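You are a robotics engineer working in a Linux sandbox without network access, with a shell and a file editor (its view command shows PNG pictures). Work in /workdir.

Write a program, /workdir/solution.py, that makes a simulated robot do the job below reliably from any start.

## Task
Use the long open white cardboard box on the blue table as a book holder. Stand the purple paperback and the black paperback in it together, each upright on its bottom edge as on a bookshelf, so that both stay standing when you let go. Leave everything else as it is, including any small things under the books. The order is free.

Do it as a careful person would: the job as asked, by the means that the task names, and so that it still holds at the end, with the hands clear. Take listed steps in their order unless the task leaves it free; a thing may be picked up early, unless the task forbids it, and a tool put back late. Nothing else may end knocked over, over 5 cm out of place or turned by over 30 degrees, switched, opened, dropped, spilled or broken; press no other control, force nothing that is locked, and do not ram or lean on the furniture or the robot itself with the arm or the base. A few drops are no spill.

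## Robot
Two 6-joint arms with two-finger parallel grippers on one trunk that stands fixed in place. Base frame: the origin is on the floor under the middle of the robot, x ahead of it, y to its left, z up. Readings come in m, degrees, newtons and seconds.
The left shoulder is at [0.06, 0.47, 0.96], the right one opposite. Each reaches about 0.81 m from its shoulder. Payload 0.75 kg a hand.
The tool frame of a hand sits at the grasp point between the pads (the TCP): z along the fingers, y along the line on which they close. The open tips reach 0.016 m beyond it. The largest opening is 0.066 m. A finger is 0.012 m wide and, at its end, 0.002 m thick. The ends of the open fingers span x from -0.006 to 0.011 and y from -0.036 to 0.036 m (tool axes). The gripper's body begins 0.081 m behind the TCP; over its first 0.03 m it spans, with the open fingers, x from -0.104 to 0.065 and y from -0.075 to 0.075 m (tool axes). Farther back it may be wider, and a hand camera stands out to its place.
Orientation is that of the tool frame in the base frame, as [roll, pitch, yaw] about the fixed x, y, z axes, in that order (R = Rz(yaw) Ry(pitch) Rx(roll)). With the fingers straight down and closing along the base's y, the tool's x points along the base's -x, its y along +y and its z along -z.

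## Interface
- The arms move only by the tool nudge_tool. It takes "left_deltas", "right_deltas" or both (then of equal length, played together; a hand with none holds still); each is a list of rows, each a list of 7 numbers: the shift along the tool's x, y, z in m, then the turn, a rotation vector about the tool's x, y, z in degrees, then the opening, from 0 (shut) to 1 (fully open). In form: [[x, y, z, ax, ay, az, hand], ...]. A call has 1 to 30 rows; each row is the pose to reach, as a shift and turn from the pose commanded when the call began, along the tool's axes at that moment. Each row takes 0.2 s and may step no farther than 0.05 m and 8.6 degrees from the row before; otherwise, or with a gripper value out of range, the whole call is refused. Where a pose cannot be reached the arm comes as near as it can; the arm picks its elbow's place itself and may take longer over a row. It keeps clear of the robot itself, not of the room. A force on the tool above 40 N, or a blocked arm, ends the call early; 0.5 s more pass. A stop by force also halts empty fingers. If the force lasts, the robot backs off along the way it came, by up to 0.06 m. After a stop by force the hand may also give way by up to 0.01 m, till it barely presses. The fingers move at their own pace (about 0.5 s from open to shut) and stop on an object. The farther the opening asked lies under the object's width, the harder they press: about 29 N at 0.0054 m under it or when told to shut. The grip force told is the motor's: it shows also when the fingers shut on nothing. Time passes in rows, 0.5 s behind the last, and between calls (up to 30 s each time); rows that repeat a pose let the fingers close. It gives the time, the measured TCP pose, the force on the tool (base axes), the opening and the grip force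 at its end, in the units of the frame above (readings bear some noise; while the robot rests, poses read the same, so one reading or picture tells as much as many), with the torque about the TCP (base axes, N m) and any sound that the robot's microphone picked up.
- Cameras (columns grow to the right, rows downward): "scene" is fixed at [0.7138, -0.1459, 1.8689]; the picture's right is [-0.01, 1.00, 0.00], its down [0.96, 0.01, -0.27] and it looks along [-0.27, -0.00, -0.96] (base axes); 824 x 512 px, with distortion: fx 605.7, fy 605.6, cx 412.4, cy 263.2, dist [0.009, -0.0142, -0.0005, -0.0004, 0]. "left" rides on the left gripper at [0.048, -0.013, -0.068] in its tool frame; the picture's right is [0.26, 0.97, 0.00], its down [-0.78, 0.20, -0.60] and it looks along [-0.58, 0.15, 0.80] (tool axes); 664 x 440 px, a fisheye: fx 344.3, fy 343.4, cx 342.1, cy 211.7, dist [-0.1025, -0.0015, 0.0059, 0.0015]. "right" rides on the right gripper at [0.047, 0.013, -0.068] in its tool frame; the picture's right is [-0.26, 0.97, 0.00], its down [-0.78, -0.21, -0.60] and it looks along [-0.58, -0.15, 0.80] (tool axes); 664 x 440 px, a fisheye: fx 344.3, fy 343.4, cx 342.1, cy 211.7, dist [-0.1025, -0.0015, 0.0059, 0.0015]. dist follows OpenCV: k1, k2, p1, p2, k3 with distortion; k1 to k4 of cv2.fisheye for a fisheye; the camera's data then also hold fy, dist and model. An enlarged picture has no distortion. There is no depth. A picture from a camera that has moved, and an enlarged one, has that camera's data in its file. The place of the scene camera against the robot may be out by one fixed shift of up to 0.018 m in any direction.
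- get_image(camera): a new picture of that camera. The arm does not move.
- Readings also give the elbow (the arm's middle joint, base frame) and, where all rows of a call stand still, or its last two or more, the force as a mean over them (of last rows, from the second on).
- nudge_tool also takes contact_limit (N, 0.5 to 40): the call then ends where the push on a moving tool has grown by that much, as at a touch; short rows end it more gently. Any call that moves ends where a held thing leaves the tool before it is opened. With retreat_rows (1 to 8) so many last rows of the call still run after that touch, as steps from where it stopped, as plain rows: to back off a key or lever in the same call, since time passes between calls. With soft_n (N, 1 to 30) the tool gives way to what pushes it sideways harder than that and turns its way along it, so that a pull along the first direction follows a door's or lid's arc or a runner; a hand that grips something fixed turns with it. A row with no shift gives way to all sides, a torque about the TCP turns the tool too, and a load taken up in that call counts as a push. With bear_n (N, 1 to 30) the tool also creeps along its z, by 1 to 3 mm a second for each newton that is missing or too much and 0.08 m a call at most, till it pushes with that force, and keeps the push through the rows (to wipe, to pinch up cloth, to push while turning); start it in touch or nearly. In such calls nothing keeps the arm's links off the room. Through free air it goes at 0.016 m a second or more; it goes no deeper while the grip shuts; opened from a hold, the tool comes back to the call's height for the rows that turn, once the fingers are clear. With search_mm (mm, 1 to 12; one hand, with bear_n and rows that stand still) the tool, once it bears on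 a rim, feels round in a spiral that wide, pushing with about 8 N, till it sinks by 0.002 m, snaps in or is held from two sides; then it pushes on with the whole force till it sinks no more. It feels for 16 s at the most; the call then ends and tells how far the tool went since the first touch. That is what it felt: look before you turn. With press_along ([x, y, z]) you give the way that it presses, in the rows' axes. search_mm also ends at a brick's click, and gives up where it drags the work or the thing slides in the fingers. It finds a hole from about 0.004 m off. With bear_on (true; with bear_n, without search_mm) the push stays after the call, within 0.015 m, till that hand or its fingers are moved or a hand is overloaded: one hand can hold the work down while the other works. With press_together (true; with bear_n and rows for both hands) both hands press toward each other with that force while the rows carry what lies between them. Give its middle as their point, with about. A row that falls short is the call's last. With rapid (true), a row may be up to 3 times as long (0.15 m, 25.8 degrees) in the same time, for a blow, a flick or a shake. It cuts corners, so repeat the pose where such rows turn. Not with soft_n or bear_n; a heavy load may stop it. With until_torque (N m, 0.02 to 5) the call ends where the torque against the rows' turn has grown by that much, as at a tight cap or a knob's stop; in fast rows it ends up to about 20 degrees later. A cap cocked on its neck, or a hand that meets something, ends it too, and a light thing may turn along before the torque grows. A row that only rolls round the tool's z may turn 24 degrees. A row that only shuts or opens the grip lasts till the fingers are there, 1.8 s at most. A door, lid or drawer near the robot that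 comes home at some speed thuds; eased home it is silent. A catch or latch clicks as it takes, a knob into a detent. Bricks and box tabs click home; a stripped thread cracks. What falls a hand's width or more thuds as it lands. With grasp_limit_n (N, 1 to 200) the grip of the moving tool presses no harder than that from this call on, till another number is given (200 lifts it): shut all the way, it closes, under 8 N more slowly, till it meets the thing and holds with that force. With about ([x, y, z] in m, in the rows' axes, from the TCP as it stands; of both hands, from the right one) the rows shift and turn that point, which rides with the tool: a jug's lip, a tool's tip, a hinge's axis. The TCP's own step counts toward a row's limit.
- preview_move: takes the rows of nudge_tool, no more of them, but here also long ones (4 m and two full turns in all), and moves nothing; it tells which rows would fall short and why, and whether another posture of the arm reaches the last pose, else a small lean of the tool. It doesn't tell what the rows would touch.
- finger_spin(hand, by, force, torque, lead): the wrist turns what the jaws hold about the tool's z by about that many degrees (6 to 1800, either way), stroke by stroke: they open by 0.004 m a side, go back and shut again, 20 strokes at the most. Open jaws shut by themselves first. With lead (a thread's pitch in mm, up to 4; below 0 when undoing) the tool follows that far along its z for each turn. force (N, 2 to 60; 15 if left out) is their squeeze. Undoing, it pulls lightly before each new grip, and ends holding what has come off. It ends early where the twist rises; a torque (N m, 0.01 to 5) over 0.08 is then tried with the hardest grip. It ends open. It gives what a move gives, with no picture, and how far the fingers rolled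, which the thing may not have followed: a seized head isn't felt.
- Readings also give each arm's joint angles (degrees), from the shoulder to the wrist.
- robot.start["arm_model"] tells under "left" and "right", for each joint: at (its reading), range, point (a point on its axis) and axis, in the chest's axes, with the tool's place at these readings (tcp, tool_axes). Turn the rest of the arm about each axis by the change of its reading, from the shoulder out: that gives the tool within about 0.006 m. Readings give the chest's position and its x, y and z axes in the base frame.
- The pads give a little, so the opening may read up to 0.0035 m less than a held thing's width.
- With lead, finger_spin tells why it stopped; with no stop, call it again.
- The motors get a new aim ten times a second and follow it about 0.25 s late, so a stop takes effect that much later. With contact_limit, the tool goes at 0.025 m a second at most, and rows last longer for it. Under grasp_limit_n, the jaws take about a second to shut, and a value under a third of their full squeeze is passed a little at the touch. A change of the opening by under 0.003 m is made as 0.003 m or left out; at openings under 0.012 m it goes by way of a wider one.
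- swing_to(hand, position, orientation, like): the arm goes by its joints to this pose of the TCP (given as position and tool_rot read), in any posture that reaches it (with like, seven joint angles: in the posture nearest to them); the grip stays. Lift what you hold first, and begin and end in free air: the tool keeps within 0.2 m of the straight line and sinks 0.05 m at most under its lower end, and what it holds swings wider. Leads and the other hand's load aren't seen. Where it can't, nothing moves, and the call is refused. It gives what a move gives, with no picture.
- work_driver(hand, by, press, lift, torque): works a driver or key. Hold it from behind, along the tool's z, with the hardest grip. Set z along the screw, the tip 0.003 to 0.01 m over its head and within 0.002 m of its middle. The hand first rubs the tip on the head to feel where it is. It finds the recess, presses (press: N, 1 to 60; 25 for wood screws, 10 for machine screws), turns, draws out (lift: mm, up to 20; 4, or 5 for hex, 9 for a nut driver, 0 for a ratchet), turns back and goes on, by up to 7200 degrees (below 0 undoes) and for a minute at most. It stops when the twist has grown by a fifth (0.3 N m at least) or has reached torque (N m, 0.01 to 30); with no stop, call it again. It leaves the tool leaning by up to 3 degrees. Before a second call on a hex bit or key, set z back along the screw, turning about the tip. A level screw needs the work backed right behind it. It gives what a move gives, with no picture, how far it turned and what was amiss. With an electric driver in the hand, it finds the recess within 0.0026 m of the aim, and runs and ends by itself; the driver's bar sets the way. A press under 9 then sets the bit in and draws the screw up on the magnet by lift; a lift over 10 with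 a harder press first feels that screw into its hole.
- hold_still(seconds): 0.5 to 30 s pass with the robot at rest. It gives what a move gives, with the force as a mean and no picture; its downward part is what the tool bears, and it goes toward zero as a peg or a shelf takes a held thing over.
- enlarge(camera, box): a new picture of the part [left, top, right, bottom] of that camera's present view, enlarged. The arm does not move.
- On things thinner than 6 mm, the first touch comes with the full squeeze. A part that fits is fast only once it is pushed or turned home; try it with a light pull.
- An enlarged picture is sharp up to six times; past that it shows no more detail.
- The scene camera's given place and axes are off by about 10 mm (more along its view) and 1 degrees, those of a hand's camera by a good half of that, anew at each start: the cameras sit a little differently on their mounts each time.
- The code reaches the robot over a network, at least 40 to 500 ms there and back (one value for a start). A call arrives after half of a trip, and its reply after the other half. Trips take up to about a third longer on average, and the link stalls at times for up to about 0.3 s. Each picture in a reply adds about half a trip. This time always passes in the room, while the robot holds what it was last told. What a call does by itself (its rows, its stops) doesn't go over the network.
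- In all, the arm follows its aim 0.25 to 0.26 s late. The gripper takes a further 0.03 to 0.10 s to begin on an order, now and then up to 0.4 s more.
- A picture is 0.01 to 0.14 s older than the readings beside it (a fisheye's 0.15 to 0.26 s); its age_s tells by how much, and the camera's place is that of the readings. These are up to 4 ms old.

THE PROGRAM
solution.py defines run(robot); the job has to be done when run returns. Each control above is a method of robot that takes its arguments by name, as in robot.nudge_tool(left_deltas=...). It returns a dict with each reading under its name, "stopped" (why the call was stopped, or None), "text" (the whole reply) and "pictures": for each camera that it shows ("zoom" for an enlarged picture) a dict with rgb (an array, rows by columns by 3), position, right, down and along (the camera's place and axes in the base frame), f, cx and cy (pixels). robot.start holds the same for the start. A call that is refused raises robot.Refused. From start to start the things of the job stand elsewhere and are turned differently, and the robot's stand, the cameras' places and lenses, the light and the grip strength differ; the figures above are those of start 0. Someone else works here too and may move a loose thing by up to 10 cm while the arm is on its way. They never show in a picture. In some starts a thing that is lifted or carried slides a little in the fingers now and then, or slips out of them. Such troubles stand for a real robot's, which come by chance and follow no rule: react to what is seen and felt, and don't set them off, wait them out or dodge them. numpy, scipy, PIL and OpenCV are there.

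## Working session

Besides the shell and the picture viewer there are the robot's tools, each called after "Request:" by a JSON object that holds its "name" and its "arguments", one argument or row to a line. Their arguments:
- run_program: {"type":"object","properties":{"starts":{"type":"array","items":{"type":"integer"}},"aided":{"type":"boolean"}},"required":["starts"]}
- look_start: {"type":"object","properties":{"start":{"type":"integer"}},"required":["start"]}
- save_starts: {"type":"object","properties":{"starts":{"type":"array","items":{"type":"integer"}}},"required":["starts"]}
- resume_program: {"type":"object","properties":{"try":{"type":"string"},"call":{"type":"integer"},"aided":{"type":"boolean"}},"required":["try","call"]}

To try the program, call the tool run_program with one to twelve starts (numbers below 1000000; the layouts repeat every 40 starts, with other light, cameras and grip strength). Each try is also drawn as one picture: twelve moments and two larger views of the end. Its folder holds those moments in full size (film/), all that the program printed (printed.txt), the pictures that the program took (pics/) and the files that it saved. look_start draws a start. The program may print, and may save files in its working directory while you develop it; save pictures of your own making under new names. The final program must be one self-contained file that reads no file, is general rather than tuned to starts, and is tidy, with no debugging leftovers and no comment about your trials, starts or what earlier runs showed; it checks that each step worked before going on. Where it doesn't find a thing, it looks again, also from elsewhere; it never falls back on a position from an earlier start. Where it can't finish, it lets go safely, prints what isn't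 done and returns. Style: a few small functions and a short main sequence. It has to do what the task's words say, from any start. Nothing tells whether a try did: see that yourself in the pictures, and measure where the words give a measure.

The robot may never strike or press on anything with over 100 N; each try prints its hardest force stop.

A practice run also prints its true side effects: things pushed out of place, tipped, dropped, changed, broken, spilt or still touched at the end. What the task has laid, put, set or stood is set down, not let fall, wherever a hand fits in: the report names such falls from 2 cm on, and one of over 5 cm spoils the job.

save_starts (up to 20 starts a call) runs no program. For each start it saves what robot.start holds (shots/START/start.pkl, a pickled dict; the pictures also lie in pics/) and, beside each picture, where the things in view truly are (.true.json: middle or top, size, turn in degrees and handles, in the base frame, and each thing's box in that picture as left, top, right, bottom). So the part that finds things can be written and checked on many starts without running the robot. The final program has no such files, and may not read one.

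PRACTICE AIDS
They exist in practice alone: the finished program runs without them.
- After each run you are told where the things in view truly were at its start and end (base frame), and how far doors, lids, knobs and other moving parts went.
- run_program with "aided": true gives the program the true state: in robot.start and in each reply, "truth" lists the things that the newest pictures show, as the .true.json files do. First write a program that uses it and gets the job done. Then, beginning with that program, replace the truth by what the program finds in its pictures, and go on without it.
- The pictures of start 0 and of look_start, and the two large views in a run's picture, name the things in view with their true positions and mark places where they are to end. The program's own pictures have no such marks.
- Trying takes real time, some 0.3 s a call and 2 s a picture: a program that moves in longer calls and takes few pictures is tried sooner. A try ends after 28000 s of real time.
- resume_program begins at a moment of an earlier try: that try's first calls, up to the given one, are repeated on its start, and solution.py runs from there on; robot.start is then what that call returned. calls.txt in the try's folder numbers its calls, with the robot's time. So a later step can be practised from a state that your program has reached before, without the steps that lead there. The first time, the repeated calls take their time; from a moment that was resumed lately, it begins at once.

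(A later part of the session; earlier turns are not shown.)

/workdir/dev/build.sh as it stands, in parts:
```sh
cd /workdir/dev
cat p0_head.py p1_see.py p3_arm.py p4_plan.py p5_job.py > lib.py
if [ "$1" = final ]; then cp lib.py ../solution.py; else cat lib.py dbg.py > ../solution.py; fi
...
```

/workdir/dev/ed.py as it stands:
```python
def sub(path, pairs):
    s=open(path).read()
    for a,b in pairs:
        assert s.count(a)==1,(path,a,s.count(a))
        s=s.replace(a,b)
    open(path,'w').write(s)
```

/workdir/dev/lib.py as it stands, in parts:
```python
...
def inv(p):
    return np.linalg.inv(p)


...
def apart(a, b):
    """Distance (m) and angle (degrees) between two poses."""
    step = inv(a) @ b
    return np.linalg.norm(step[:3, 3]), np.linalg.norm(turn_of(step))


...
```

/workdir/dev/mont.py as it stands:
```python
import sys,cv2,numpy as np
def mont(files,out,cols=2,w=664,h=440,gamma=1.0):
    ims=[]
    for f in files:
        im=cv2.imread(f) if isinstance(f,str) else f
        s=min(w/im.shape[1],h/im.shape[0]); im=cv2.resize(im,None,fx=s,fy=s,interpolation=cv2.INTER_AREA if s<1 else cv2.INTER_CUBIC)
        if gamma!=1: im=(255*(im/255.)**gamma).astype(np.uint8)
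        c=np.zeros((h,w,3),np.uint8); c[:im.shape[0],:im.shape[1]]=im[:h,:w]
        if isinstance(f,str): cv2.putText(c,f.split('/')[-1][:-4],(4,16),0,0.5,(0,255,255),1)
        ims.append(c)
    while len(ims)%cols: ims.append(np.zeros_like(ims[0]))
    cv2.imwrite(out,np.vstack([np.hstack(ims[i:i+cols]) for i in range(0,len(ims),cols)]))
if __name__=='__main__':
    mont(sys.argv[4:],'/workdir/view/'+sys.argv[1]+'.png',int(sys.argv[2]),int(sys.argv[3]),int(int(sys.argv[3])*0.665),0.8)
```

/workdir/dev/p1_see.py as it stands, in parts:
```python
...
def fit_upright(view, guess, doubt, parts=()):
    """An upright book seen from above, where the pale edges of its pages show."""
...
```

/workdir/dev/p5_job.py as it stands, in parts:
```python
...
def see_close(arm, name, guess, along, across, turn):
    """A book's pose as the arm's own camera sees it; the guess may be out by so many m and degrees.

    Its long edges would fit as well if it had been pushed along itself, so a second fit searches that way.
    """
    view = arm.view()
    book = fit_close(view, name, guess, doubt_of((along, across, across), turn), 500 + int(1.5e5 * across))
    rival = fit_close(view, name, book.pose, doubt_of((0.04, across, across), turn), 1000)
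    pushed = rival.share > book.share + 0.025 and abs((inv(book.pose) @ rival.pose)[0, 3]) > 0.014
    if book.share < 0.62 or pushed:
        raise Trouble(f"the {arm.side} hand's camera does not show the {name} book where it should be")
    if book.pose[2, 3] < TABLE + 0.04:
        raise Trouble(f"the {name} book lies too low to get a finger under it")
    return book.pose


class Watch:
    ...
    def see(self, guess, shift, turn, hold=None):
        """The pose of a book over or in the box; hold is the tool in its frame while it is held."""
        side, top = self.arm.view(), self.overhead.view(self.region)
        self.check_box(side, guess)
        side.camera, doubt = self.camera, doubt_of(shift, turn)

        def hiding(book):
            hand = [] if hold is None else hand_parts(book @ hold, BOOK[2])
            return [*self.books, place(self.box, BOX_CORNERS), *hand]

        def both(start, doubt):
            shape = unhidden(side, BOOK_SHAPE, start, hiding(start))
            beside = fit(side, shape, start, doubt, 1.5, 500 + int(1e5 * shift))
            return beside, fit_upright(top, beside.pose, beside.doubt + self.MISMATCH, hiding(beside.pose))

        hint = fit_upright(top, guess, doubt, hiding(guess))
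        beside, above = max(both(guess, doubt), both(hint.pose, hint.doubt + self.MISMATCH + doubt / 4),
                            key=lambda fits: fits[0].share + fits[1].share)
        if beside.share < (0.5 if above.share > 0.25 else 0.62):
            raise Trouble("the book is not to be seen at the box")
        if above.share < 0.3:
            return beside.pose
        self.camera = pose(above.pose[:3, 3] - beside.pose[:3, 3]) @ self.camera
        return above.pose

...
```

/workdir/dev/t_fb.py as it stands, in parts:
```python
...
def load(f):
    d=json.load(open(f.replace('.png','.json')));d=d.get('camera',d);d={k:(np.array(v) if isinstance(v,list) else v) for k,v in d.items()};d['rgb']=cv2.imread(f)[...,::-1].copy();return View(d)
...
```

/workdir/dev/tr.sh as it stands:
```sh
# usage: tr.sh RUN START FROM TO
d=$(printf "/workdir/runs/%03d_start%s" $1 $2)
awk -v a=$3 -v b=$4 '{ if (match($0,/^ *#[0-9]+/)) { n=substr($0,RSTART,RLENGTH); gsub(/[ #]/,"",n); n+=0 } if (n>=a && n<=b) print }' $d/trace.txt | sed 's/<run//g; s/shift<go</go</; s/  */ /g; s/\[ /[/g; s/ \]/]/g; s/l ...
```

Request:
{"name": "run_program", "arguments": {
  "starts": [93,83,85,87,95,98,99,144],
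  "aided": true
}}

```text
start 93: the program ran to its end; ended at 464 s after 257 calls; force stops 0; side effects: none; picture: runs/030_start93/film.png
truly, at the start (base frame, m): paperback middle [0.551, -0.188, 0.799], turned 88.0 degrees; tissue box middle [0.473, 0.022, 0.756], turned 101.0 degrees; paperback middle [0.55, 0.307, 0.799], turned 88.0 degrees; soap box middle [0.55, 0.3, 0.771], turned 180.0 degrees; power bank middle [0.55, 0.3, 0.746], turned -180.0 degrees; wallet middle [0.55, 0.3, 0.729], turned 180.0 degrees
truly, at the end (base frame, m): paperback middle [0.458, 0.0, 0.812], turned 13.0 degrees; tissue box middle [0.473, 0.022, 0.756], turned 102.0 degrees; paperback middle [0.502, 0.036, 0.812], turned 10.0 degrees
truly, parts that move: lid inner wheel turns from 0 (shut) to 360 (open) degrees: 0 at the start, 0 to 0 on the way, 0 at the end; lid inner castor turns from 0 (shut) to 360 (open) degrees: 1.9 at the start, 1.9 to 1.9 on the way, 1.9 at the end; back right wheel turns from 0 (shut) to 360 (open) degrees: 0 at the start, 0 to 0 on the way, 0 at the end; back right castor turns from 0 (shut) to 360 (open) degrees: -2.2 at the start, -2.2 to -2.2 on the way, -2.2 at the end; back left wheel turns from 0 (shut) to 360 (open) degrees: -0 at the start, -0 to -0 on the way, -0 at the end; back left castor turns from 0 (shut) to 360 (open) degrees: 2.2 at the start, 2.2 to 2.2 on the way, 2.2 at the end
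FAULT #9 book before first look [ 0.013 -0.072]
FAULT #31 box [-0.016 -0.06 ]
TROUBLE #35 the box is not where it was __init__<stand<_s<advance
FAULT #109 book after look 2 [ 0.042 -0.021]
TROUBLE #113 the right hand's camera does not show the purple book where it should be see_close<see_close<grasp<take<_t<advance
TROUBLE #146 the right hand's camera does not show the purple book where it should be see_close<see_close<grasp<take<_t<advance
FAULT #185 box [ 0.07  -0.013]
TROUBLE #190 the box is not where it was __init__<stand<_s<advance
The purple book stands in the box. The black book stands in the box.

start 83: the program ran to its end; ended at 391 s after 270 calls; force stops 0; side effects: none; picture: runs/030_start83/film.png
truly, at the start (base frame, m): paperback middle [0.551, -0.188, 0.799], turned 88.0 degrees; tissue box middle [0.562, 0.077, 0.756], turned -115.0 degrees; paperback middle [0.55, 0.307, 0.799], turned 88.0 degrees; power bank middle [0.55, 0.3, 0.746], turned -180.0 degrees; wallet middle [0.55, 0.3, 0.729], turned 180.0 degrees; back left wheel middle [0.728, 0.249, 0.754], turned to -0.0 degrees (shut 0.0, open 360.0); back left castor middle [0.748, 0.239, 0.754], turned to 2.2 degrees (shut 0.0, open 360.0)
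truly, at the end (base frame, m): paperback middle [0.527, 0.049, 0.812], turned -24.0 degrees; tissue box middle [0.562, 0.077, 0.756], turned -115.0 degrees; paperback middle [0.591, 0.048, 0.812], turned -28.0 degrees
truly, parts that move: back left wheel turns from 0 (shut) to 360 (open) degrees: -0 at the start, -0 to -0 on the way, -0 at the end; back left castor turns from 0 (shut) to 360 (open) degrees: 2.2 at the start, 2.2 to 2.2 on the way, 2.2 at the end; lid inner wheel turns from 0 (shut) to 360 (open) degrees: 0 at the start, 0 to 0 on the way, 0 at the end; lid inner castor turns from 0 (shut) to 360 (open) degrees: 1.9 at the start, 1.9 to 1.9 on the way, 1.9 at the end; back right wheel turns from 0 (shut) to 360 (open) degrees: 0 at the start, 0 to 0 on the way, 0 at the end; back right castor turns from 0 (shut) to 360 (open) degrees: -2.2 at the start, -2.2 to -2.2 on the way, -2.2 at the end
FAULT #9 book before first look [ 0.055 -0.033]
FAULT #78 box [ 0.002 -0.017]
TROUBLE #83 the box is not where it was __init__<stand<_s<advance
FAULT #165 book after look 2 [ 0.049 -0.026]
TROUBLE #169 the right hand's camera does not show the purple book where it should be see_close<see_close<grasp<take<_t<advance
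FAULT #206 box [0.011 0.02 ]
TROUBLE #211 the box is not where it was __init__<stand<_s<advance
The purple book stands in the box. The black book stands in the box.

start 85: the program ran to its end; ended at 420 s after 320 calls; force stops 2, the hardest at 41 N; side effects: none; picture: runs/030_start85/film.png
truly, at the start (base frame, m): paperback middle [0.501, -0.238, 0.799], turned 88.0 degrees; tissue box middle [0.533, 0.008, 0.756], turned 135.0 degrees; paperback middle [0.5, 0.257, 0.799], turned 88.0 degrees; soap box middle [0.5, -0.25, 0.737], turned -180.0 degrees; soap box middle [0.5, 0.25, 0.771], turned -180.0 degrees; power bank middle [0.5, 0.25, 0.746], turned -180.0 degrees; wallet middle [0.5, 0.25, 0.729], turned -180.0 degrees
truly, at the end (base frame, m): paperback middle [0.522, -0.019, 0.812], turned 43.0 degrees; tissue box middle [0.533, 0.008, 0.756], turned 135.0 degrees; paperback middle [0.577, 0.001, 0.812], turned 44.0 degrees
truly, parts that move: back left wheel turns from 0 (shut) to 360 (open) degrees: -0 at the start, -0 to -0 on the way, -0 at the end; back left castor turns from 0 (shut) to 360 (open) degrees: 2.2 at the start, 2.2 to 2.3 on the way, 2.3 at the end; back right wheel turns from 0 (shut) to 360 (open) degrees: 0 at the start, 0 to 0 on the way, 0 at the end; back right castor turns from 0 (shut) to 360 (open) degrees: -2.2 at the start, -2.2 to -2.2 on the way, -2.2 at the end; lid inner wheel turns from 0 (shut) to 360 (open) degrees: 0 at the start, 0 to 0 on the way, 0 at the end; lid inner castor turns from 0 (shut) to 360 (open) degrees: 1.9 at the start, 1.9 to 1.9 on the way, 1.9 at the end; grey lint roller roll turns from 0 (shut) to 360 (open) degrees: -0.7 at the start, -0.7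 to -0.7 on the way, -0.7 at the end
FAULT #11 book before first look [-0.044  0.014]
FAULT #37 box [0.017 0.006]
TROUBLE #42 the box is not where it was __init__<stand<_s<advance
TROUBLE #93 the book cannot be brought over its place steer<lower_in<stand<_s<advance
TROUBLE #104 the left arm stopped: stopped (left hand): the force on the tool passed its limit at 40 N (the readings are from after the stop);  call<swing<travel<travel<park<survey<g
FAULT #185 book after look 2 [0.05  0.004]
TROUBLE #188 the right hand's camera does not show the purple book where it should be see_close<see_close<grasp<take<_t<advance
FAULT #256 box [ 0.019 -0.043]
TROUBLE #261 the box is not where it was __init__<stand<_s<advance
The purple book stands in the box. The black book stands in the box.

start 87: the program ran to its end; ended at 319 s after 228 calls; force stops 0; side effects: none; picture: runs/030_start87/film.png
truly, at the start (base frame, m): paperback middle [0.501, -0.288, 0.799], turned 88.0 degrees; tissue box middle [0.516, -0.154, 0.756], turned 178.0 degrees; paperback middle [0.5, 0.207, 0.799], turned 88.0 degrees; soap box middle [0.5, 0.2, 0.771], turned 180.0 degrees; power bank middle [0.5, 0.2, 0.746], turned -180.0 degrees; wallet middle [0.5, 0.2, 0.729], turned 180.0 degrees; soap box middle [0.5, -0.3, 0.737], turned 180.0 degrees; back left wheel middle [0.678, 0.149, 0.754], turned to -0.0 degrees (shut 0.0, open 360.0); back left castor middle [0.698, 0.139, 0.754], turned to 2.2 degrees (shut 0.0, open 360.0)
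truly, at the end (base frame, m): paperback middle [0.513, -0.13, 0.812], turned -91.0 degrees; tissue box middle [0.516, -0.154, 0.756], turned 178.0 degrees; paperback middle [0.539, -0.175, 0.812], turned -92.0 degrees
truly, parts that move: back left wheel turns from 0 (shut) to 360 (open) degrees: -0 at the start, -0 to -0 on the way, -0 at the end; back left castor turns from 0 (shut) to 360 (open) degrees: 2.2 at the start, 2.2 to 2.2 on the way, 2.2 at the end; back right wheel turns from 0 (shut) to 360 (open) degrees: 0 at the start, 0 to 0 on the way, 0 at the end; back right castor turns from 0 (shut) to 360 (open) degrees: -2.2 at the start, -2.2 to -2.2 on the way, -2.2 at the end; lid inner wheel turns from 0 (shut) to 360 (open) degrees: 0 at the start, 0 to 0 on the way, 0 at the end; lid inner castor turns from 0 (shut) to 360 (open) degrees: 1.9 at the start, 1.9 to 1.9 on the way, 1.9 at the end; lid outer wheel turns from 0 (shut) to 360 (open) degrees: -0 at the start, -0 to -0 on the way, -0 at the end; lid outer castor turns from 0 (shut) to 360 (open) degrees: -2 at the start, -2 to -2 on the way, -2 at the end
FAULT #12 book before first look [-0.057 -0.014]
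FAULT #72 box [0.037 0.058]
TROUBLE #76 the box is not where it was __init__<stand<_s<advance
FAULT #143 book after look 1 [-0.018  0.032]
FAULT #163 box [0.014 0.005]
TROUBLE #167 the box is not where it was __init__<stand<_s<advance
The purple book stands in the box. The black book stands in the box.

start 95: the program ran to its end; ended at 344 s after 225 calls; force stops 0; side effects: none; picture: runs/030_start95/film.png
truly, at the start (base frame, m): paperback middle [0.551, -0.189, 0.799], turned 110.0 degrees; tissue box middle [0.541, -0.006, 0.756], turned 108.0 degrees; paperback middle [0.55, 0.307, 0.799], turned 88.0 degrees; power bank middle [0.55, 0.3, 0.746], turned -180.0 degrees; wallet middle [0.55, 0.3, 0.729], turned 180.0 degrees
truly, at the end (base frame, m): paperback middle [0.579, -0.024, 0.812], turned 19.0 degrees; tissue box middle [0.541, -0.006, 0.756], turned 108.0 degrees; paperback middle [0.521, -0.016, 0.812], turned 19.0 degrees
truly, parts that move: back left wheel turns from 0 (shut) to 360 (open) degrees: -0 at the start, -0 to -0 on the way, -0 at the end; back left castor turns from 0 (shut) to 360 (open) degrees: 2.2 at the start, 2.2 to 2.2 on the way, 2.2 at the end; back right wheel turns from 0 (shut) to 360 (open) degrees: 0 at the start, 0 to 0 on the way, 0 at the end; back right castor turns from 0 (shut) to 360 (open) degrees: -2.2 at the start, -2.2 to -2.2 on the way, -2.2 at the end; lid inner castor turns from 0 (shut) to 360 (open) degrees: 1.9 at the start, 1.9 to 1.9 on the way, 1.9 at the end; lid inner wheel turns from 0 (shut) to 360 (open) degrees: 0 at the start, 0 to 0 on the way, 0 at the end; lid outer wheel turns from 0 (shut) to 360 (open) degrees: -0 at the start, -0 to -0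 on the way, -0 at the end
FAULT #10 book before first look [0.074 0.001]
FAULT #57 box [-0.005 -0.03 ]
TROUBLE #61 the box is not where it was __init__<stand<_s<advance
FAULT #135 book after look 2 [0.003 0.042]
FAULT #150 box [ 0.019 -0.033]
TROUBLE #154 the box is not where it was __init__<stand<_s<advance
The purple book stands in the box. The black book stands in the box.

start 98: the program ran to its end; ended at 324 s after 245 calls; force stops 0; side effects: none; picture: runs/030_start98/film.png
truly, at the start (base frame, m): paperback middle [0.551, -0.238, 0.799], turned 88.0 degrees; tissue box middle [0.547, -0.087, 0.756], turned -26.0 degrees; paperback middle [0.55, 0.257, 0.799], turned 88.0 degrees; power bank middle [0.55, 0.25, 0.746], turned -180.0 degrees; wallet middle [0.55, 0.25, 0.729], turned 180.0 degrees
truly, at the end (base frame, m): paperback middle [0.559, -0.117, 0.812], turned -118.0 degrees; tissue box middle [0.547, -0.087, 0.756], turned -27.0 degrees; paperback middle [0.551, -0.064, 0.812], turned 63.0 degrees
truly, parts that move: back left wheel turns from 0 (shut) to 360 (open) degrees: -0 at the start, -0 to -0 on the way, -0 at the end; back left castor turns from 0 (shut) to 360 (open) degrees: 2.2 at the start, 2.2 to 2.2 on the way, 2.2 at the end; back right wheel turns from 0 (shut) to 360 (open) degrees: 0 at the start, 0 to 0 on the way, 0 at the end; back right castor turns from 0 (shut) to 360 (open) degrees: -2.2 at the start, -2.2 to -2.2 on the way, -2.2 at the end; lid inner wheel turns from 0 (shut) to 360 (open) degrees: 0 at the start, 0 to 0 on the way, 0 at the end; lid inner castor turns from 0 (shut) to 360 (open) degrees: 1.9 at the start, 1.9 to 1.9 on the way, 1.9 at the end
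FAULT #10 book before first look [ 0.01 -0.05]
TROUBLE #30 the right hand's camera does not show the purple book where it should be see_close<see_close<grasp<take<_t<advance
FAULT #72 box [0.026 0.081]
TROUBLE #77 the box is not where it was __init__<stand<_s<advance
FAULT #156 book after look 1 [ 0.02  -0.048]
FAULT #177 box [ 0.046 -0.052]
TROUBLE #182 the box is not where it was __init__<stand<_s<advance
The purple book stands in the box. The black book stands in the box.

start 99: the program ran to its end; ended at 404 s after 259 calls; force stops 0; side effects: none; picture: runs/030_start99/film.png
truly, at the start (base frame, m): paperback middle [0.551, -0.238, 0.799], turned 88.0 degrees; tissue box middle [0.58, 0.051, 0.756], turned -160.0 degrees; paperback middle [0.55, 0.257, 0.799], turned 88.0 degrees; power bank middle [0.55, 0.25, 0.746], turned -180.0 degrees; wallet middle [0.55, 0.25, 0.729], turned 180.0 degrees
truly, at the end (base frame, m): paperback middle [0.591, 0.037, 0.812], turned -69.0 degrees; tissue box middle [0.58, 0.051, 0.756], turned -160.0 degrees; paperback middle [0.544, 0.073, 0.812], turned -69.0 degrees
truly, parts that move: back right wheel turns from 0 (shut) to 360 (open) degrees: 0 at the start, 0 to 0 on the way, 0 at the end; back right castor turns from 0 (shut) to 360 (open) degrees: -2.2 at the start, -2.2 to -2.2 on the way, -2.2 at the end; back left wheel turns from 0 (shut) to 360 (open) degrees: -0 at the start, -0 to -0 on the way, -0 at the end; lid inner wheel turns from 0 (shut) to 360 (open) degrees: 0 at the start, 0 to 0 on the way, 0 at the end; lid inner castor turns from 0 (shut) to 360 (open) degrees: 1.9 at the start, 1.9 to 1.9 on the way, 1.9 at the end; back left castor turns from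 0 (shut) to 360 (open) degrees: 2.2 at the start, 2.2 to 2.2 on the way, 2.2 at the end
FAULT #10 book before first look [0.037 0.04 ]
FAULT #32 box [0.025 0.011]
TROUBLE #37 the box is not where it was __init__<stand<_s<advance
FAULT #107 book after look 2 [ 0.036 -0.002]
TROUBLE #111 the left hand's camera does not show the black book where it should be see_close<see_close<grasp<take<_t<advance
FAULT #191 box [0.043 0.065]
TROUBLE #196 the box is not where it was __init__<stand<_s<advance
The purple book stands in the box. The black book stands in the box.

start 144: the program ran to its end; ended at 398 s after 227 calls; force stops 0; side effects: none; picture: runs/030_start144/film.png
truly, at the start (base frame, m): paperback middle [0.551, -0.238, 0.799], turned 88.0 degrees; tissue box middle [0.553, -0.034, 0.756], turned -66.0 degrees; paperback middle [0.55, 0.257, 0.799], turned 88.0 degrees
truly, at the end (base frame, m): paperback middle [0.519, -0.023, 0.812], turned 23.0 degrees; tissue box middle [0.553, -0.034, 0.756], turned -66.0 degrees; paperback middle [0.583, -0.044, 0.812], turned 23.0 degrees
truly, parts that move: back right wheel turns from 0 (shut) to 360 (open) degrees: 0 at the start, 0 to 0 on the way, 0 at the end; back right castor turns from 0 (shut) to 360 (open) degrees: -2.2 at the start, -2.2 to -2.2 on the way, -2.2 at the end; lid inner wheel turns from 0 (shut) to 360 (open) degrees: 0 at the start, 0 to 0 on the way, 0 at the end; lid inner castor turns from 0 (shut) to 360 (open) degrees: 1.9 at the start, 1.9 to 1.9 on the way, 1.9 at the end; back left wheel turns from 0 (shut) to 360 (open) degrees: -0 at the start, -0 to -0 on the way, -0 at the end; back left castor turns from 0 (shut) to 360 (open) degrees: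 2.2 at the start, 2.2 to 2.2 on the way, 2.2 at the end
FAULT #10 book before first look [-0.042  0.03 ]
FAULT #27 box [-0.002 -0.056]
TROUBLE #32 the box is not where it was __init__<stand<_s<advance
FAULT #102 book after look 1 [-0.052  0.025]
FAULT #153 box [-0.005  0.034]
TROUBLE #157 the box is not where it was __init__<stand<_s<advance
The purple book stands in the box. The black book stands in the box.
```

```bash
cd /workdir/dev; F='s/pap\[0\.[45][0-9]* -0\.2[0-9]* 0.799\] y88 t90 f0.788//; s/ t0 f0.720//; s/\[.stops so far: [0-9]*.\]//'; grep -E "PLAN" ../runs/030_start85/trace.txt; sh tr.sh 30 85 62 112 170 | grep -v -E "^ fit|^#.*scene|^#.*right" | sed -E "$F"; echo; sh tr.sh 30 93 138 146 170 | grep fit; echo; sh tr.sh 30 98 18 30 170 | grep -E "fit|^#"
```

```text
PLAN black left 45 left 45 [0.018 0.025 1.   ] 0.37
PLAN black left 45 left 45 [0.018 0.025 1.   ] 0.21
PLAN black left 45 left 45 [0.018 0.025 1.   ] 0.2
PLAN black left 45 left 45 [0.018 0.025 1.   ] 0.2
PLAN purple right 60 left 45 [-0.001 -0.024  1.   ] 1.16
PLAN purple right 60 left 45 [-0.001 -0.024  1.   ] 1.16
PLAN purple left 45 left 45 [-0.001 -0.024  1.   ] 0.2
PLAN purple left 45 left 45 [-0.001 -0.024  1.   ] 0.2
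 #62 t81 l swing<travel<travel<park p[0.519 0.271 1.02] q[12 12 127 -37 -56 -69] F[15 -5 -10] w0.0217 
 #63 t82 l swing<travel<travel<park p[0.449 0.411 1.017] q[-18 3 139 -70 -73 -53] F[14 2 -8] w0.0217 
SURVEY box [0.528 0.009 0.72] -45 {'purple': (array([0.493, -0.237, 0.798]), -8), 'black': (array([0.449, 0.273, 0.802]), -4)} {}
PLAN black left 45 left 45 [0.018 0.025 1.] 0.2
 #65 t86 r swing<travel<travel<stand p[0.418 -0.49 1.08] q[-9 0 87 11 93 -46] F[-14 2 -6] w0.0660 
 #66 t87 r swing<travel<travel<stand p[0.51 -0.38 1.03] q[2 17 76 22 84 -72] F[-17 -1 -5] w0.0660 
 #67 t88 r swing<travel<travel<stand p[0.557 -0.243 0.963] q[13 34 65 33 76 -98] F[-20 -5 -4] w0.0660 
 #70 t92 l swing<travel<travel<stand p[0.543 0.406 1.043] q[-5 3 126 -51 -42 -41] F[-14 1 -3] w0.0217 
 #71 t93 l swing<travel<travel<stand p[0.577 0.366 1.054] q[9 3 115 -32 -11 -31] F[-14 6 -5] w0.0217 
 #72 t94 l swing<travel<travel<stand p[0.548 0.272 1.064] q[24 3 103 -13 20 -22] F[-12 7 -8] w0.0217 
 #73 t96 l swing<travel<travel<stand p[0.441 0.136 1.121] q[40 3 85 5 50 -7] F[-4 6 -12] w0.0217 
 #74 t97 l go<stand<_s p[0.46 0.109 1.116] q[41 7 82 5 46 -7] F[-13 13 -11] w0.0217 
SEEN #76 at [-89. 12. 323.] lean [-3. 1.5] err [-4. -3. 1.] true tilt 5 foot 226
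 #77 t100 l go<steer<lower_in p[0.476 0.109 1.107] q[40 11 77 5 49 -5] F[-16 13 -12] w0.0217 
 #78 t101 l go<steer<lower_in p[0.477 0.111 1.106] q[40 11 77 4 50 -4] F[-13 10 -11] w0.0217 
SEEN #80 at [-83. 27. 314.] lean [0.4 1.1] err [-5. -1. 5.] true tilt 1 foot 216
 #81 t105 l go<steer<lower_in p[0.55 0.042 0.996] q[40 34 61 8 42 -8] F[-20 16 -7] w0.0217 
 #82 t106 l go<steer<lower_in p[0.55 0.04 0.999] q[40 34 61 8 42 -8] F[-20 17 -8] w0.0217 
SEEN #84 at [8. 48. 200.] lean [-1.2 -2.2] err [-17. 23. -2.] true tilt 1 foot 109
 #85 t109 l go<steer<lower_in p[0.54 0.014 1.007] q[42 37 54 6 47 -8] F[-22 21 -10] w0.0217 
SEEN #87 at [10. 49. 210.] lean [-2. -2.1] err [-24. 48. 1.] true tilt 2 foot 117
 #88 t112 l go<steer<lower_in p[0.528 -0.013 1.] q[46 42 46 2 52 -5] F[-23 24 -10] w0.0217 
SEEN #90 at [8. 53. 205.] lean [-0.5 0.2] err [-33. 77. 3.] true tilt 5 foot 108
 #91 t114 l go<steer<lower_in p[0.515 -0.04 1.002] q[48 46 37 0 57 -2] F[-23 28 -12] w0.0217 
SEEN #93 at [13. 53. 207.] lean [-0. 0.3] err [-38. 105. 3.] true tilt 5 foot 109
Trouble: the book cannot be brought over its place.
TROUBLE #93 the book cannot be brought over its place
 #95 t118 l set_fingers<draw_back<_d p[0.516 -0.04 1.003] q[48 47 37 0 57 -2] F[-19 24 -8] w0.0217 
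 #96 t120 r set_fingers<let_go<draw_back<_d p[0.56 -0.241 0.961] q[13 34 64 34 76 -98] F[-3 0 1] w0.0660 
 #97 t122 r go<let_go<draw_back p[0.561 -0.283 1.008] q[9 33 58 33 87 -97] F[-1 0 -9] w0.0660 
 #98 t123 r set_fingers<let_go<draw_back<_d p[0.56 -0.283 1.008] q[9 33 57 33 87 -97] F[1 1 -8] w0.0660 
 #99 t125 r go<draw_back<_d p[0.555 -0.285 1.101] q[9 34 39 34 100 -88] F[-28 -4 -13] w0.0660 
 #100 t126 l go<draw_back<_d p[0.515 -0.041 1.051] q[48 54 14 0 72 -2] F[-2 2 1] w0.0217 ['left hand out of reach, approached as far as the arm can: row 3 (row 3: the arm
 #101 t127 r swing<travel<travel<park p[0.472 -0.455 1.118] q[-6 10 68 17 100 -55] F[20 -1 7] w0.0660 
 #102 t128 r swing<travel<travel<park p[0.306 -0.561 1.115] q[-20 -17 97 0 101 -21] F[12 -4 6] w0.0660 
 #103 t130 l swing<travel<travel<check_hold p[0.547 -0.046 0.99] q[47 50 37 -2 47 -21] F[-25 28 -11] w0.0217 stopped (left hand): the force on the tool passed its limit a
 #104 t131 l swing<travel<travel<park p[0.628 0.043 0.962] q[38 46 51 -10 31 -26] F[-24 16 -5] w0.0218 stopped (left hand): the force on the tool passed its limit at 40 N
Trouble: the left arm stopped: stopped (left hand): the force on the tool passed its limit at 40 N (the readings are from after the stop); the commanded pose is now the m
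TROUBLE #104 the left arm stopped: stopped (left hand): the force on the tool passed its limit at 40 N (the readings are from after the stop); the commanded pose is now t
 #106 t133 l set_fingers<draw_back<_d p[0.623 0.035 0.959] q[39 47 50 -10 32 -26] F[-25 20 -6] w0.0217 ['stops so far: 2, the hardest at 41 N']
 #107 t133 r go<draw_back<_d p[0.305 -0.561 1.115] q[-20 -17 97 0 101 -21] F[-2 0 0] w0.0660 ['stops so far: 2, the hardest at 41 N']
 #108 t135 l go<draw_back<_d p[0.621 0.037 1.083] q[39 53 15 -6 61 -31] F[-12 8 -5] w0.0217 ['stops so far: 2, the hardest at 41 N']
 #109 t137 l swing<travel<travel<check_hold p[0.621 0.012 1.01] q[40 45 48 -5 28 -49] F[20 -15 -3] w0.0217 ['stops so far: 2, the hardest at 41 N']
 #110 t138 l swing<travel<travel<check_hold p[0.57 0.025 1.002] q[41 32 81 -6 -6 -67] F[19 -16 -6] w0.0217 ['stops so far: 2, the hardest at 41 N']
 #111 t140 l swing<travel<travel<check_hold p[0.479 0.081 1.] q[42 20 114 -4 -41 -86] F[14 -11 -8] w0.0217 ['stops so far: 2, the hardest at 41 N']

 fit see_close<see_close 0.80 n256 at [0.591 -0.212 0.796] h-13.3 lean [0.1 0.4] step [9. -4. -17.] [-0.7 0.2 -0.5]
 fit see_close<see_close 0.80 n256 at [0.591 -0.212 0.796] h-13.4 lean [0. 0.4] step [0. 0. -0.] [0. 0. -0.1]
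 fit see_close<see_close 0.93 n256 at [0.581 -0.214 0.796] h-14.1 lean [-0.1 0.4] step [-9. -4. 0.] [-0. 0.2 -0.8]
 fit see_close<see_close 0.90 n256 at [0.581 -0.214 0.796] h-14.5 lean [-0.1 0.4] step [0. -0. -0.] [-0. -0. -0.4]
 fit see_close<see_close 0.81 n256 at [0.583 -0.198 0.794] h-14.8 lean [-0.5 0.4] step [-2. 16. -2.] [0. 0.4 -0.7]
 fit see_close<see_close 0.81 n256 at [0.583 -0.198 0.794] h-15.0 lean [-0.5 0.4] step [-0. 0. -0.] [-0. 0. -0.2]
 fit see_close<see_close 0.81 n256 at [0.58 -0.204 0.794] h-14.6 lean [-0.5 0.4] step [-2. -6. 0.] [-0.1 0. 0.2]
 fit see_close<see_close 0.86 n256 at [0.563 -0.2 0.795] h-14.1 lean [-0.3 0.9] step [-18. -1. 1.] [0.5 -0.3 0.6]

#22 right pap[0.551 -0.238 0.799] y88 t90 f0.788 tis[0.547 -0.087 0.756] y-26 t0 f0.720 pap[0.55 0.257 0.799] y88 t90 f0.788
 fit see_close<see_close 0.88 n256 at [0.523 -0.219 0.787] h-2.6 lean [-0.5 -1.9] step [-7. 14. 7.] [0.7 -1.6 2.5]
 fit see_close<see_close 0.88 n256 at [0.523 -0.218 0.787] h-2.2 lean [-0.6 -1.8] step [-0. 1. -0.] [0. 0.1 0.4]
#25 right pap[0.551 -0.238 0.799] y88 t90 f0.788 tis[0.547 -0.087 0.756] y-26 t0 f0.720 pap[0.55 0.257 0.799] y88 t90 f0.788
 fit see_close<see_close 0.93 n256 at [0.524 -0.212 0.791] h-3.1 lean [-0.2 -2.] step [1. 7. 4.] [-0.2 -0.3 -0.5]
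 fit see_close<see_close 0.93 n256 at [0.524 -0.212 0.791] h-3.5 lean [-0.1 -2.] step [0. -0. 0.] [0. -0. -0.3]
#28 right pap[0.551 -0.238 0.799] y88 t90 f0.788 tis[0.547 -0.087 0.756] y-26 t0 f0.720 pap[0.55 0.257 0.799] y88 t90 f0.788
 fit see_close<see_close 0.89 n256 at [0.528 -0.215 0.794] h-2.8 lean [-0.2 -0.7] step [4. -2. 2.] [1.3 0. 0.3]
 fit see_close<see_close 0.90 n256 at [0.528 -0.215 0.795] h-2.8 lean [-0.2 0.5] step [-0. 0. 1.] [1.2 0. 0.]
#30 right pap[0.551 -0.238 0.799] y88 t90 f0.788 tis[0.547 -0.087 0.756] y-26 t0 f0.720 pap[0.55 0.257 0.799] y88 t90 f0.788
 fit see_close<see_close 0.78 n256 at [0.528 -0.216 0.795] h-2.7 lean [-0.1 -0.6] step [-0. -1. 1.] [0.2 -0.1 0.1]
 fit see_close<see_close 0.86 n256 at [0.515 -0.2 0.792] h-3.2 lean [0. -0.6] step [-14. 15. -3.] [-0. -0.1 -0.5]
```

```bash
cd /workdir/dev; sh tr.sh 30 85 68 87 170 | grep -E "^ fit|^#|SEEN" | sed -E 's/pap.*//' ; cat show.py; python3 show.py 2 700 30.85:79,80,83,84
```

```text
#68 scene 
 fit fit_box<__init__ box share 0.89 n270 at [0.527 0.009 0.72] h-45.5 lean [-0. -0.] step [-1. -0. -0.] [-0. 0. -0.]
#69 right 
 fit fit_box<__init__ box share 0.77 n270 at [0.53 -0. 0.702] h-45.1 lean [2. -1.1] step [9. -5. -18.] [-1.1 -2. 0.4]
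#75 right 
#76 scene 
 fit fit_upright<see 0.85 n139 at [0.474 0.08 1.027] h133.5 lean [-4. 2.7] step [15. 2. -10.] [0.8 -2.8 -3.5]
 fit both<see 0.83 n243 at [0.475 0.083 1.043] h131.4 lean [-3.2 1.2] step [-1. 3. -7.] [3. -1.2 -2.8]
 fit fit_upright<both 0.70 n163 at [0.473 0.081 1.043] h131.8 lean [-2.9 1.5] step [-0. -1. -3.] [-0.4 -0.4 0.3]
 fit both<see 0.83 n244 at [0.475 0.083 1.043] h131.5 lean [-3.3 1.2] step [-16. 0. 4.] [2. 1.6 0.6]
 fit fit_upright<both 0.70 n162 at [0.473 0.081 1.043] h131.8 lean [-3. 1.5] step [-0. -1. -3.] [-0.3 -0.3 0.3]
SEEN #76 at [-89. 12. 323.] lean [-3. 1.5] err [-4. -3. 1.] true tilt 5 foot 226
#79 right 
#80 scene 
 fit fit_upright<see 0.86 n135 at [0.489 0.086 1.031] h135.9 lean [-0.1 1.2] step [1. 1. 2.] [-1.4 -1.2 -0.1]
 fit both<see 0.73 n242 at [0.489 0.081 1.029] h133.5 lean [-0.8 -0.5] step [2. -3. -2.] [1. 0.4 -0.7]
 fit fit_upright<both 0.81 n134 at [0.489 0.087 1.029] h134.6 lean [0.1 1.1] step [-0. 4. 4.] [-1.1 -1.6 0.9]
 fit both<see 0.74 n242 at [0.488 0.094 1.034] h136.9 lean [0.4 0.6] step [-3. 6. 5.] [-1. 0.6 0.6]
 fit fit_upright<both 0.85 n139 at [0.488 0.087 1.033] h136.4 lean [0.4 1.1] step [0. -5. -5.] [0.6 -0.6 -0.1]
SEEN #80 at [-83. 27. 314.] lean [0.4 1.1] err [-5. -1. 5.] true tilt 1 foot 216
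#83 right 
#84 scene 
 fit fit_upright<see 0.69 n119 at [0.553 0.013 0.926] h132.4 lean [0.5 -3.1] step [0. 3. -5.] [2.2 3.1 0.5]
 fit both<see 0.78 n238 at [0.559 0.022 0.921] h137.9 lean [-0.6 -1.4] step [6. 5. 5.] [-3.4 1.4 -0.8]
 fit fit_upright<both 0.66 n121 at [0.566 0.037 0.92] h137.8 lean [-1.2 -2.2] step [0. 5. 16.] [0.1 0.8 -0.5]
 fit both<see 0.73 n239 at [0.559 0.001 0.92] h134.2 lean [-1.5 -2.5] step [7. -13. -3.] [-1.7 -0.6 -2.1]
 fit fit_upright<both 0.66 n113 at [0.555 0.009 0.919] h134.3 lean [-1.8 -2.9] step [0. 8. 2.] [-0. 0.4 -0.3]
SEEN #84 at [8. 48. 200.] lean [-1.2 -2.2] err [-17. 23. -2.] true tilt 1 foot 109
#86 right 
#87 scene 
 fit fit_upright<see 0.70 n120 at [0.547 -0.01 0.931] h131.6 lean [0.3 2.2] step [-3. -9. -24.] [3. -2.2 0.6]
 fit both<see 0.76 n238 at [0.557 0.02 0.931] h135.9 lean [-0.2 0.5] step [-2. 5. 4.] [-1.3 -0.6 0.2]
 fit fit_upright<both 0.66 n124 at [0.569 0.037 0.93] h135.9 lean [-2. -2.1] step [1. 3. 20.] [0. 2.6 -1.8]
 fit both<see 0.71 n241 at [0.557 -0.009 0.929] h131.2 lean [0.2 0.9] step [3. -6. 9.] [0.4 1.3 -0.1]
 fit fit_upright<both 0.70 n125 at [0.548 -0.014 0.928] h131.2 lean [0.4 1.2] step [0. 2. -11.] [0. -0.3 0.2]
SEEN #87 at [10. 49. 210.] lean [-2. -2.1] err [-24. 48. 1.] true tilt 2 foot 117
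import sys,glob,pickle
from lib import *
from mont import mont
def load(run):
    n,s=run.split('.');d='/workdir/runs/%03d_start%s'%(int(n),s);L=pickle.load(open(d+'/log.pkl','rb'))
    for e in L:
        if e['jpg'] is not None: rgb=cv2.imdecode(e['jpg'],1)
        v=View(dict(e['data'],rgb=rgb));v.camera=e['camera'];v.hidden=np.unpackbits(e['hidden'])[:rgb.shape[0]*rgb.shape[1]].reshape(rgb.shape[:2]);e['view']=v
    return L
def overlay(im,v,shape,p,col,r=1):
    off,dist,sl,seen=match(v,shape,p[None]);paired=dist<7;seen=seen>0;px=v.pixels(place(p,shape[0]))
    for q,ok in zip(px[seen[0]],(paired[0]&(np.abs(off[0])<3))[seen[0]]):
        cv2.circle(im,tuple(np.int32(q*16)),int(16*r*1.5),col if ok else (0,0,255),-1,cv2.LINE_AA,4)
def picture(v):
    im=(255*(v.rgb[...,::-1]/255.)**0.8).astype(np.uint8).copy()
    cs,_=cv2.findContours(v.hidden,cv2.RETR_LIST,cv2.CHAIN_APPROX_SIMPLE);cv2.drawContours(im,cs,-1,(255,255,0),1)
    return im
if __name__=='__main__':
    ims={}
    for spec in sys.argv[3:]:
        run,*sel=spec.split(':');L=load(run);sel=[int(x) for x in sel[0].split(',')] if sel else None
        for e in L:
            c=e['data'].get('call',0)
            if sel and c not in sel: continue
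            if (run,c) not in ims:
                ims[run,c]=picture(e['view']);cv2.putText(ims[run,c],'%s #%d %.2f'%(run,c,e['share']),(5,22),0,0.8,(0,255,255),2)
            overlay(ims[run,c],e['view'],e['shape'],e['pose'],(0,255,0) if e['kind']=='book' else (0,220,255))
    w=int(sys.argv[2]);mont(list(ims.values()),'/workdir/view/a.png',int(sys.argv[1]),w,int(w*0.665))
```

View /workdir/view/a.png

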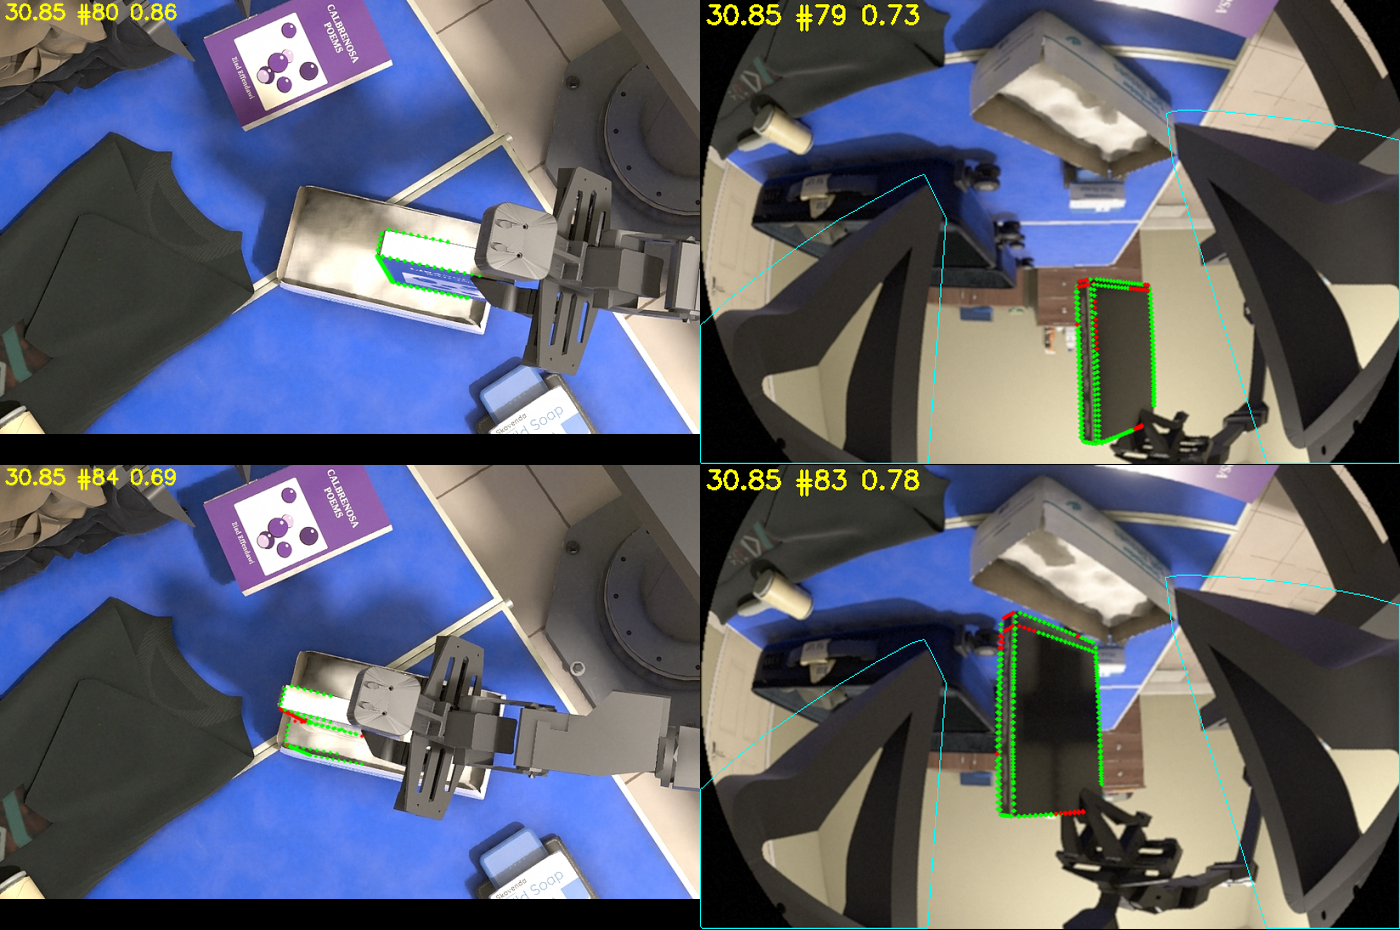

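```bash
cd /workdir/dev; cat > t_choice.py <<'E'
import glob,pickle,sys,re
from lib import *
rows=[]
for d in sorted(sum((glob.glob('/workdir/runs/%s*'%r) for r in sys.argv[1:]),[])):
    L=pickle.load(open(d+'/log.pkl','rb'));G={}
    err={int(m[1]):np.array(m[2].split(),float) for m in re.finditer(r'SEEN #(\d+) .* err \[(.*?)\]',open(d+'/trace.txt').read())}
    for e in L:
        if e['who'] in('both<see','fit_upright<both'):
            c=e['data']['call']+(e['who']=='both<see');G.setdefault(c,[]).append(e)
    for c,g in G.items():
        H=[]
        for e in g:
            if e['who']=='both<see': H.append([e,dict(pose=e['pose'],share=0)])
            else: H[-1][1]=e
        guess,shift=H[0][0]['guess'],H[0][0]['spread'][0,0]**.5
        hs=[]
        for b,a in H:
            p=a['pose'] if a['share']>=0.3 else b['pose']
            hs.append((b['share']+a['share'],(inv(guess)@p)[2,3],p,np.linalg.norm(a['pose'][:3,3]-b['pose'][:3,3])))
        old=max(hs,key=lambda h:h[0]);new=max(hs,key=lambda h:h[0]-0.02*(h[1]/shift)**2)
        rows.append((d[-12:],c,shift,old[1],new[1],apart(old[2],new[2])[0],old[0],new[0],old[3],err.get(c,'')))
print(len(rows))
for s in (0.008,0.02):
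    v=np.array([abs(r[3]) for r in rows if abs(r[2]-s)<1e-4]);print(s,len(v),np.percentile(v,[50,90,99,100]).round(4))
print('largest across');[print('  ',r[0],r[1],np.round(r[2:9],3),r[9]) for r in sorted(rows,key=lambda r:-abs(r[3])/r[2])[:14]]
print('choice changes');[print('  ',r[0],r[1],np.round(r[2:9],3),r[9]) for r in rows if r[5]>0.005]
print('largest true errors');[print('  ',r[0],r[1],np.round(r[2:9],3),r[9]) for r in sorted([r for r in rows if len(r[9])],key=lambda r:-np.linalg.norm(r[9][:2]))[:10]]
E
python3 t_choice.py 019 020 024 027 028 029 030
```

```text
834
0.008 712 [0.0015 0.005  0.0124 0.0282]
0.02 122 [0.0101 0.0235 0.0393 0.0451]
largest across
   /030_start85 93 [0.008 0.028 0.024 0.005 1.449 1.438 0.03 ] [-38. 105.   3.]
   /030_start85 90 [0.008 0.028 0.024 0.005 1.427 1.419 0.026] [-33.  77.   3.]
   /030_start85 87 [0.008 0.024 0.024 0.    1.419 1.419 0.02 ] [-24.  48.   1.]
   /030_start85 84 [ 0.008  0.021 -0.007  0.03   1.438  1.39   0.017] [-17.  23.  -2.]
   029_start155 227 [0.008 0.02  0.02  0.    1.557 1.557 0.004] [-0.  0. -3.]
   /024_start84 118 [0.02  0.045 0.045 0.    0.94  0.94  0.021] 
   027_start155 182 [0.008 0.018 0.018 0.    1.612 1.612 0.003] 
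   /019_start76 166 [ 0.02  -0.042 -0.042  0.     1.727  1.727  0.009] 
   /019_start75 208 [0.008 0.013 0.013 0.    1.591 1.591 0.015] 
   020_start115 65 [8.000e-03 1.300e-02 1.300e-02 0.000e+00 1.378e+00 1.378e+00 1.000e-03] 
   /020_start80 44 [0.02  0.03  0.03  0.    1.377 1.377 0.004] 
   /030_start95 88 [ 0.02  -0.027 -0.027  0.     1.077  1.077  0.006] [ 2.  0. -1.]
   /027_start95 69 [ 0.02  -0.026 -0.026  0.     1.139  1.139  0.002] 
   /030_start95 182 [ 0.02  -0.025 -0.025  0.     1.244  1.244  0.022] [-5.  3.  1.]
choice changes
   /020_start81 162 [0.008 0.008 0.003 0.007 1.468 1.462 0.003] 
   /030_start85 84 [ 0.008  0.021 -0.007  0.03   1.438  1.39   0.017] [-17.  23.  -2.]
   /030_start85 90 [0.008 0.028 0.024 0.005 1.427 1.419 0.026] [-33.  77.   3.]
largest true errors
   /030_start85 93 [0.008 0.028 0.024 0.005 1.449 1.438 0.03 ] [-38. 105.   3.]
   /030_start85 90 [0.008 0.028 0.024 0.005 1.427 1.419 0.026] [-33.  77.   3.]
   /030_start85 87 [0.008 0.024 0.024 0.    1.419 1.419 0.02 ] [-24.  48.   1.]
   /030_start85 84 [ 0.008  0.021 -0.007  0.03   1.438  1.39   0.017] [-17.  23.  -2.]
   030_start144 84 [8.000e-03 1.000e-03 1.000e-03 0.000e+00 1.134e+00 1.134e+00 1.600e-02] [16.  1.  2.]
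   /030_start93 62 [ 0.02  -0.004 -0.004  0.     1.45   1.45   0.031] [-14.  -0.  -6.]
   /029_start93 68 [ 0.008 -0.    -0.     0.     1.424  1.424  0.01 ] [-13.  -0.  -7.]
   030_start144 72 [ 0.008 -0.    -0.     0.     1.063  1.063  0.007] [10. -7.  2.]
   030_start144 68 [ 8.000e-03 -8.000e-03 -7.000e-03  1.000e-03  1.002e+00  1.000e+00
  8.000e-03] [10. -6.  2.]
   030_start144 194 [ 0.008 -0.003 -0.003  0.     1.012  1.012  0.006] [11. -2.  5.]
```

```bash
cd /workdir/dev; python3 - <<'E'
import pickle,numpy as np
o=pickle.load(open('m1.pkl','rb'))+pickle.load(open('m2.pkl','rb'))
al,off,sh,err,ws,werr,ap=np.array([r[3:] for r in o],float).T
fa=(abs(err)>=0.015)&(off!=0);a=abs(werr-err);c=np.sqrt(np.maximum(ap**2-a**2,0))
for k in (0,1,1.5): print(k,'caught',(fa&(ws>sh+0.025)&(a>np.maximum(0.014,k*c))).sum(),'of',fa.sum(), '| sum rule',(fa&(ws>sh+0.025)&(a>0.012+k*c/2)).sum())
i=np.argsort(-(c/np.maximum(a,1e-6))[fa]);print(np.column_stack([a[fa],c[fa],err[fa],(ws-sh)[fa]])[i][:8].round(3))
E
```

```text
0 caught 48 of 48 | sum rule 48
1 caught 48 of 48 | sum rule 48
1.5 caught 47 of 48 | sum rule 48
[[ 0.052  0.046  0.051  0.234]
 [ 0.038  0.025 -0.036  0.154]
 [ 0.049  0.021  0.053  0.091]
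 [ 0.061  0.024 -0.061  0.159]
 [ 0.059  0.023 -0.059  0.236]
 [ 0.023  0.009 -0.024  0.249]
 [ 0.051  0.014 -0.052  0.185]
 [ 0.065  0.016  0.053  0.139]]
```

```bash
cd /workdir/dev; python3 - <<'E'
from ed import sub
sub('p5_job.py',[('''    pushed = rival.share > book.share + 0.025 and abs((inv(book.pose) @ rival.pose)[0, 3]) > 0.014
    if book.share < 0.62 or pushed:
''','''    ahead, aside, _ = np.abs((inv(book.pose) @ rival.pose)[:3, 3])
    if book.share < 0.62 or (rival.share > book.share + 0.025 and ahead > 0.012 + aside / 2):
'''),
('''        hint = fit_upright(top, guess, doubt, hiding(guess))
        beside, above = max(both(guess, doubt), both(hint.pose, hint.doubt + self.MISMATCH + doubt / 4),
                            key=lambda fits: fits[0].share + fits[1].share)
''','''        def merit(fits):
            """Pads let a book slide along its covers but not across them, so a fit that lies aside counts less."""
            aside = (inv(guess) @ fits[1].pose)[2, 3]
            return fits[0].share + fits[1].share - 0.02 * (aside / shift) ** 2

        hint = fit_upright(top, guess, doubt, hiding(guess))
        beside, above = max(both(guess, doubt), both(hint.pose, hint.doubt + self.MISMATCH + doubt / 4), key=merit)
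''')])
E
sh build.sh final; awk 'length>120' ../solution.py; python3 -m pyflakes ../solution.py 2>&1 | head; grep -n -i -E "truth|open\(|pickle|trial|start [0-9]|debug" ../solution.py; mkdir -p bak7; cp p0_head.py p1_see.py p3_arm.py p4_plan.py p5_job.py bak7/
```

```text
1254 ../solution.py
python3.13: No module named pyflakes
```

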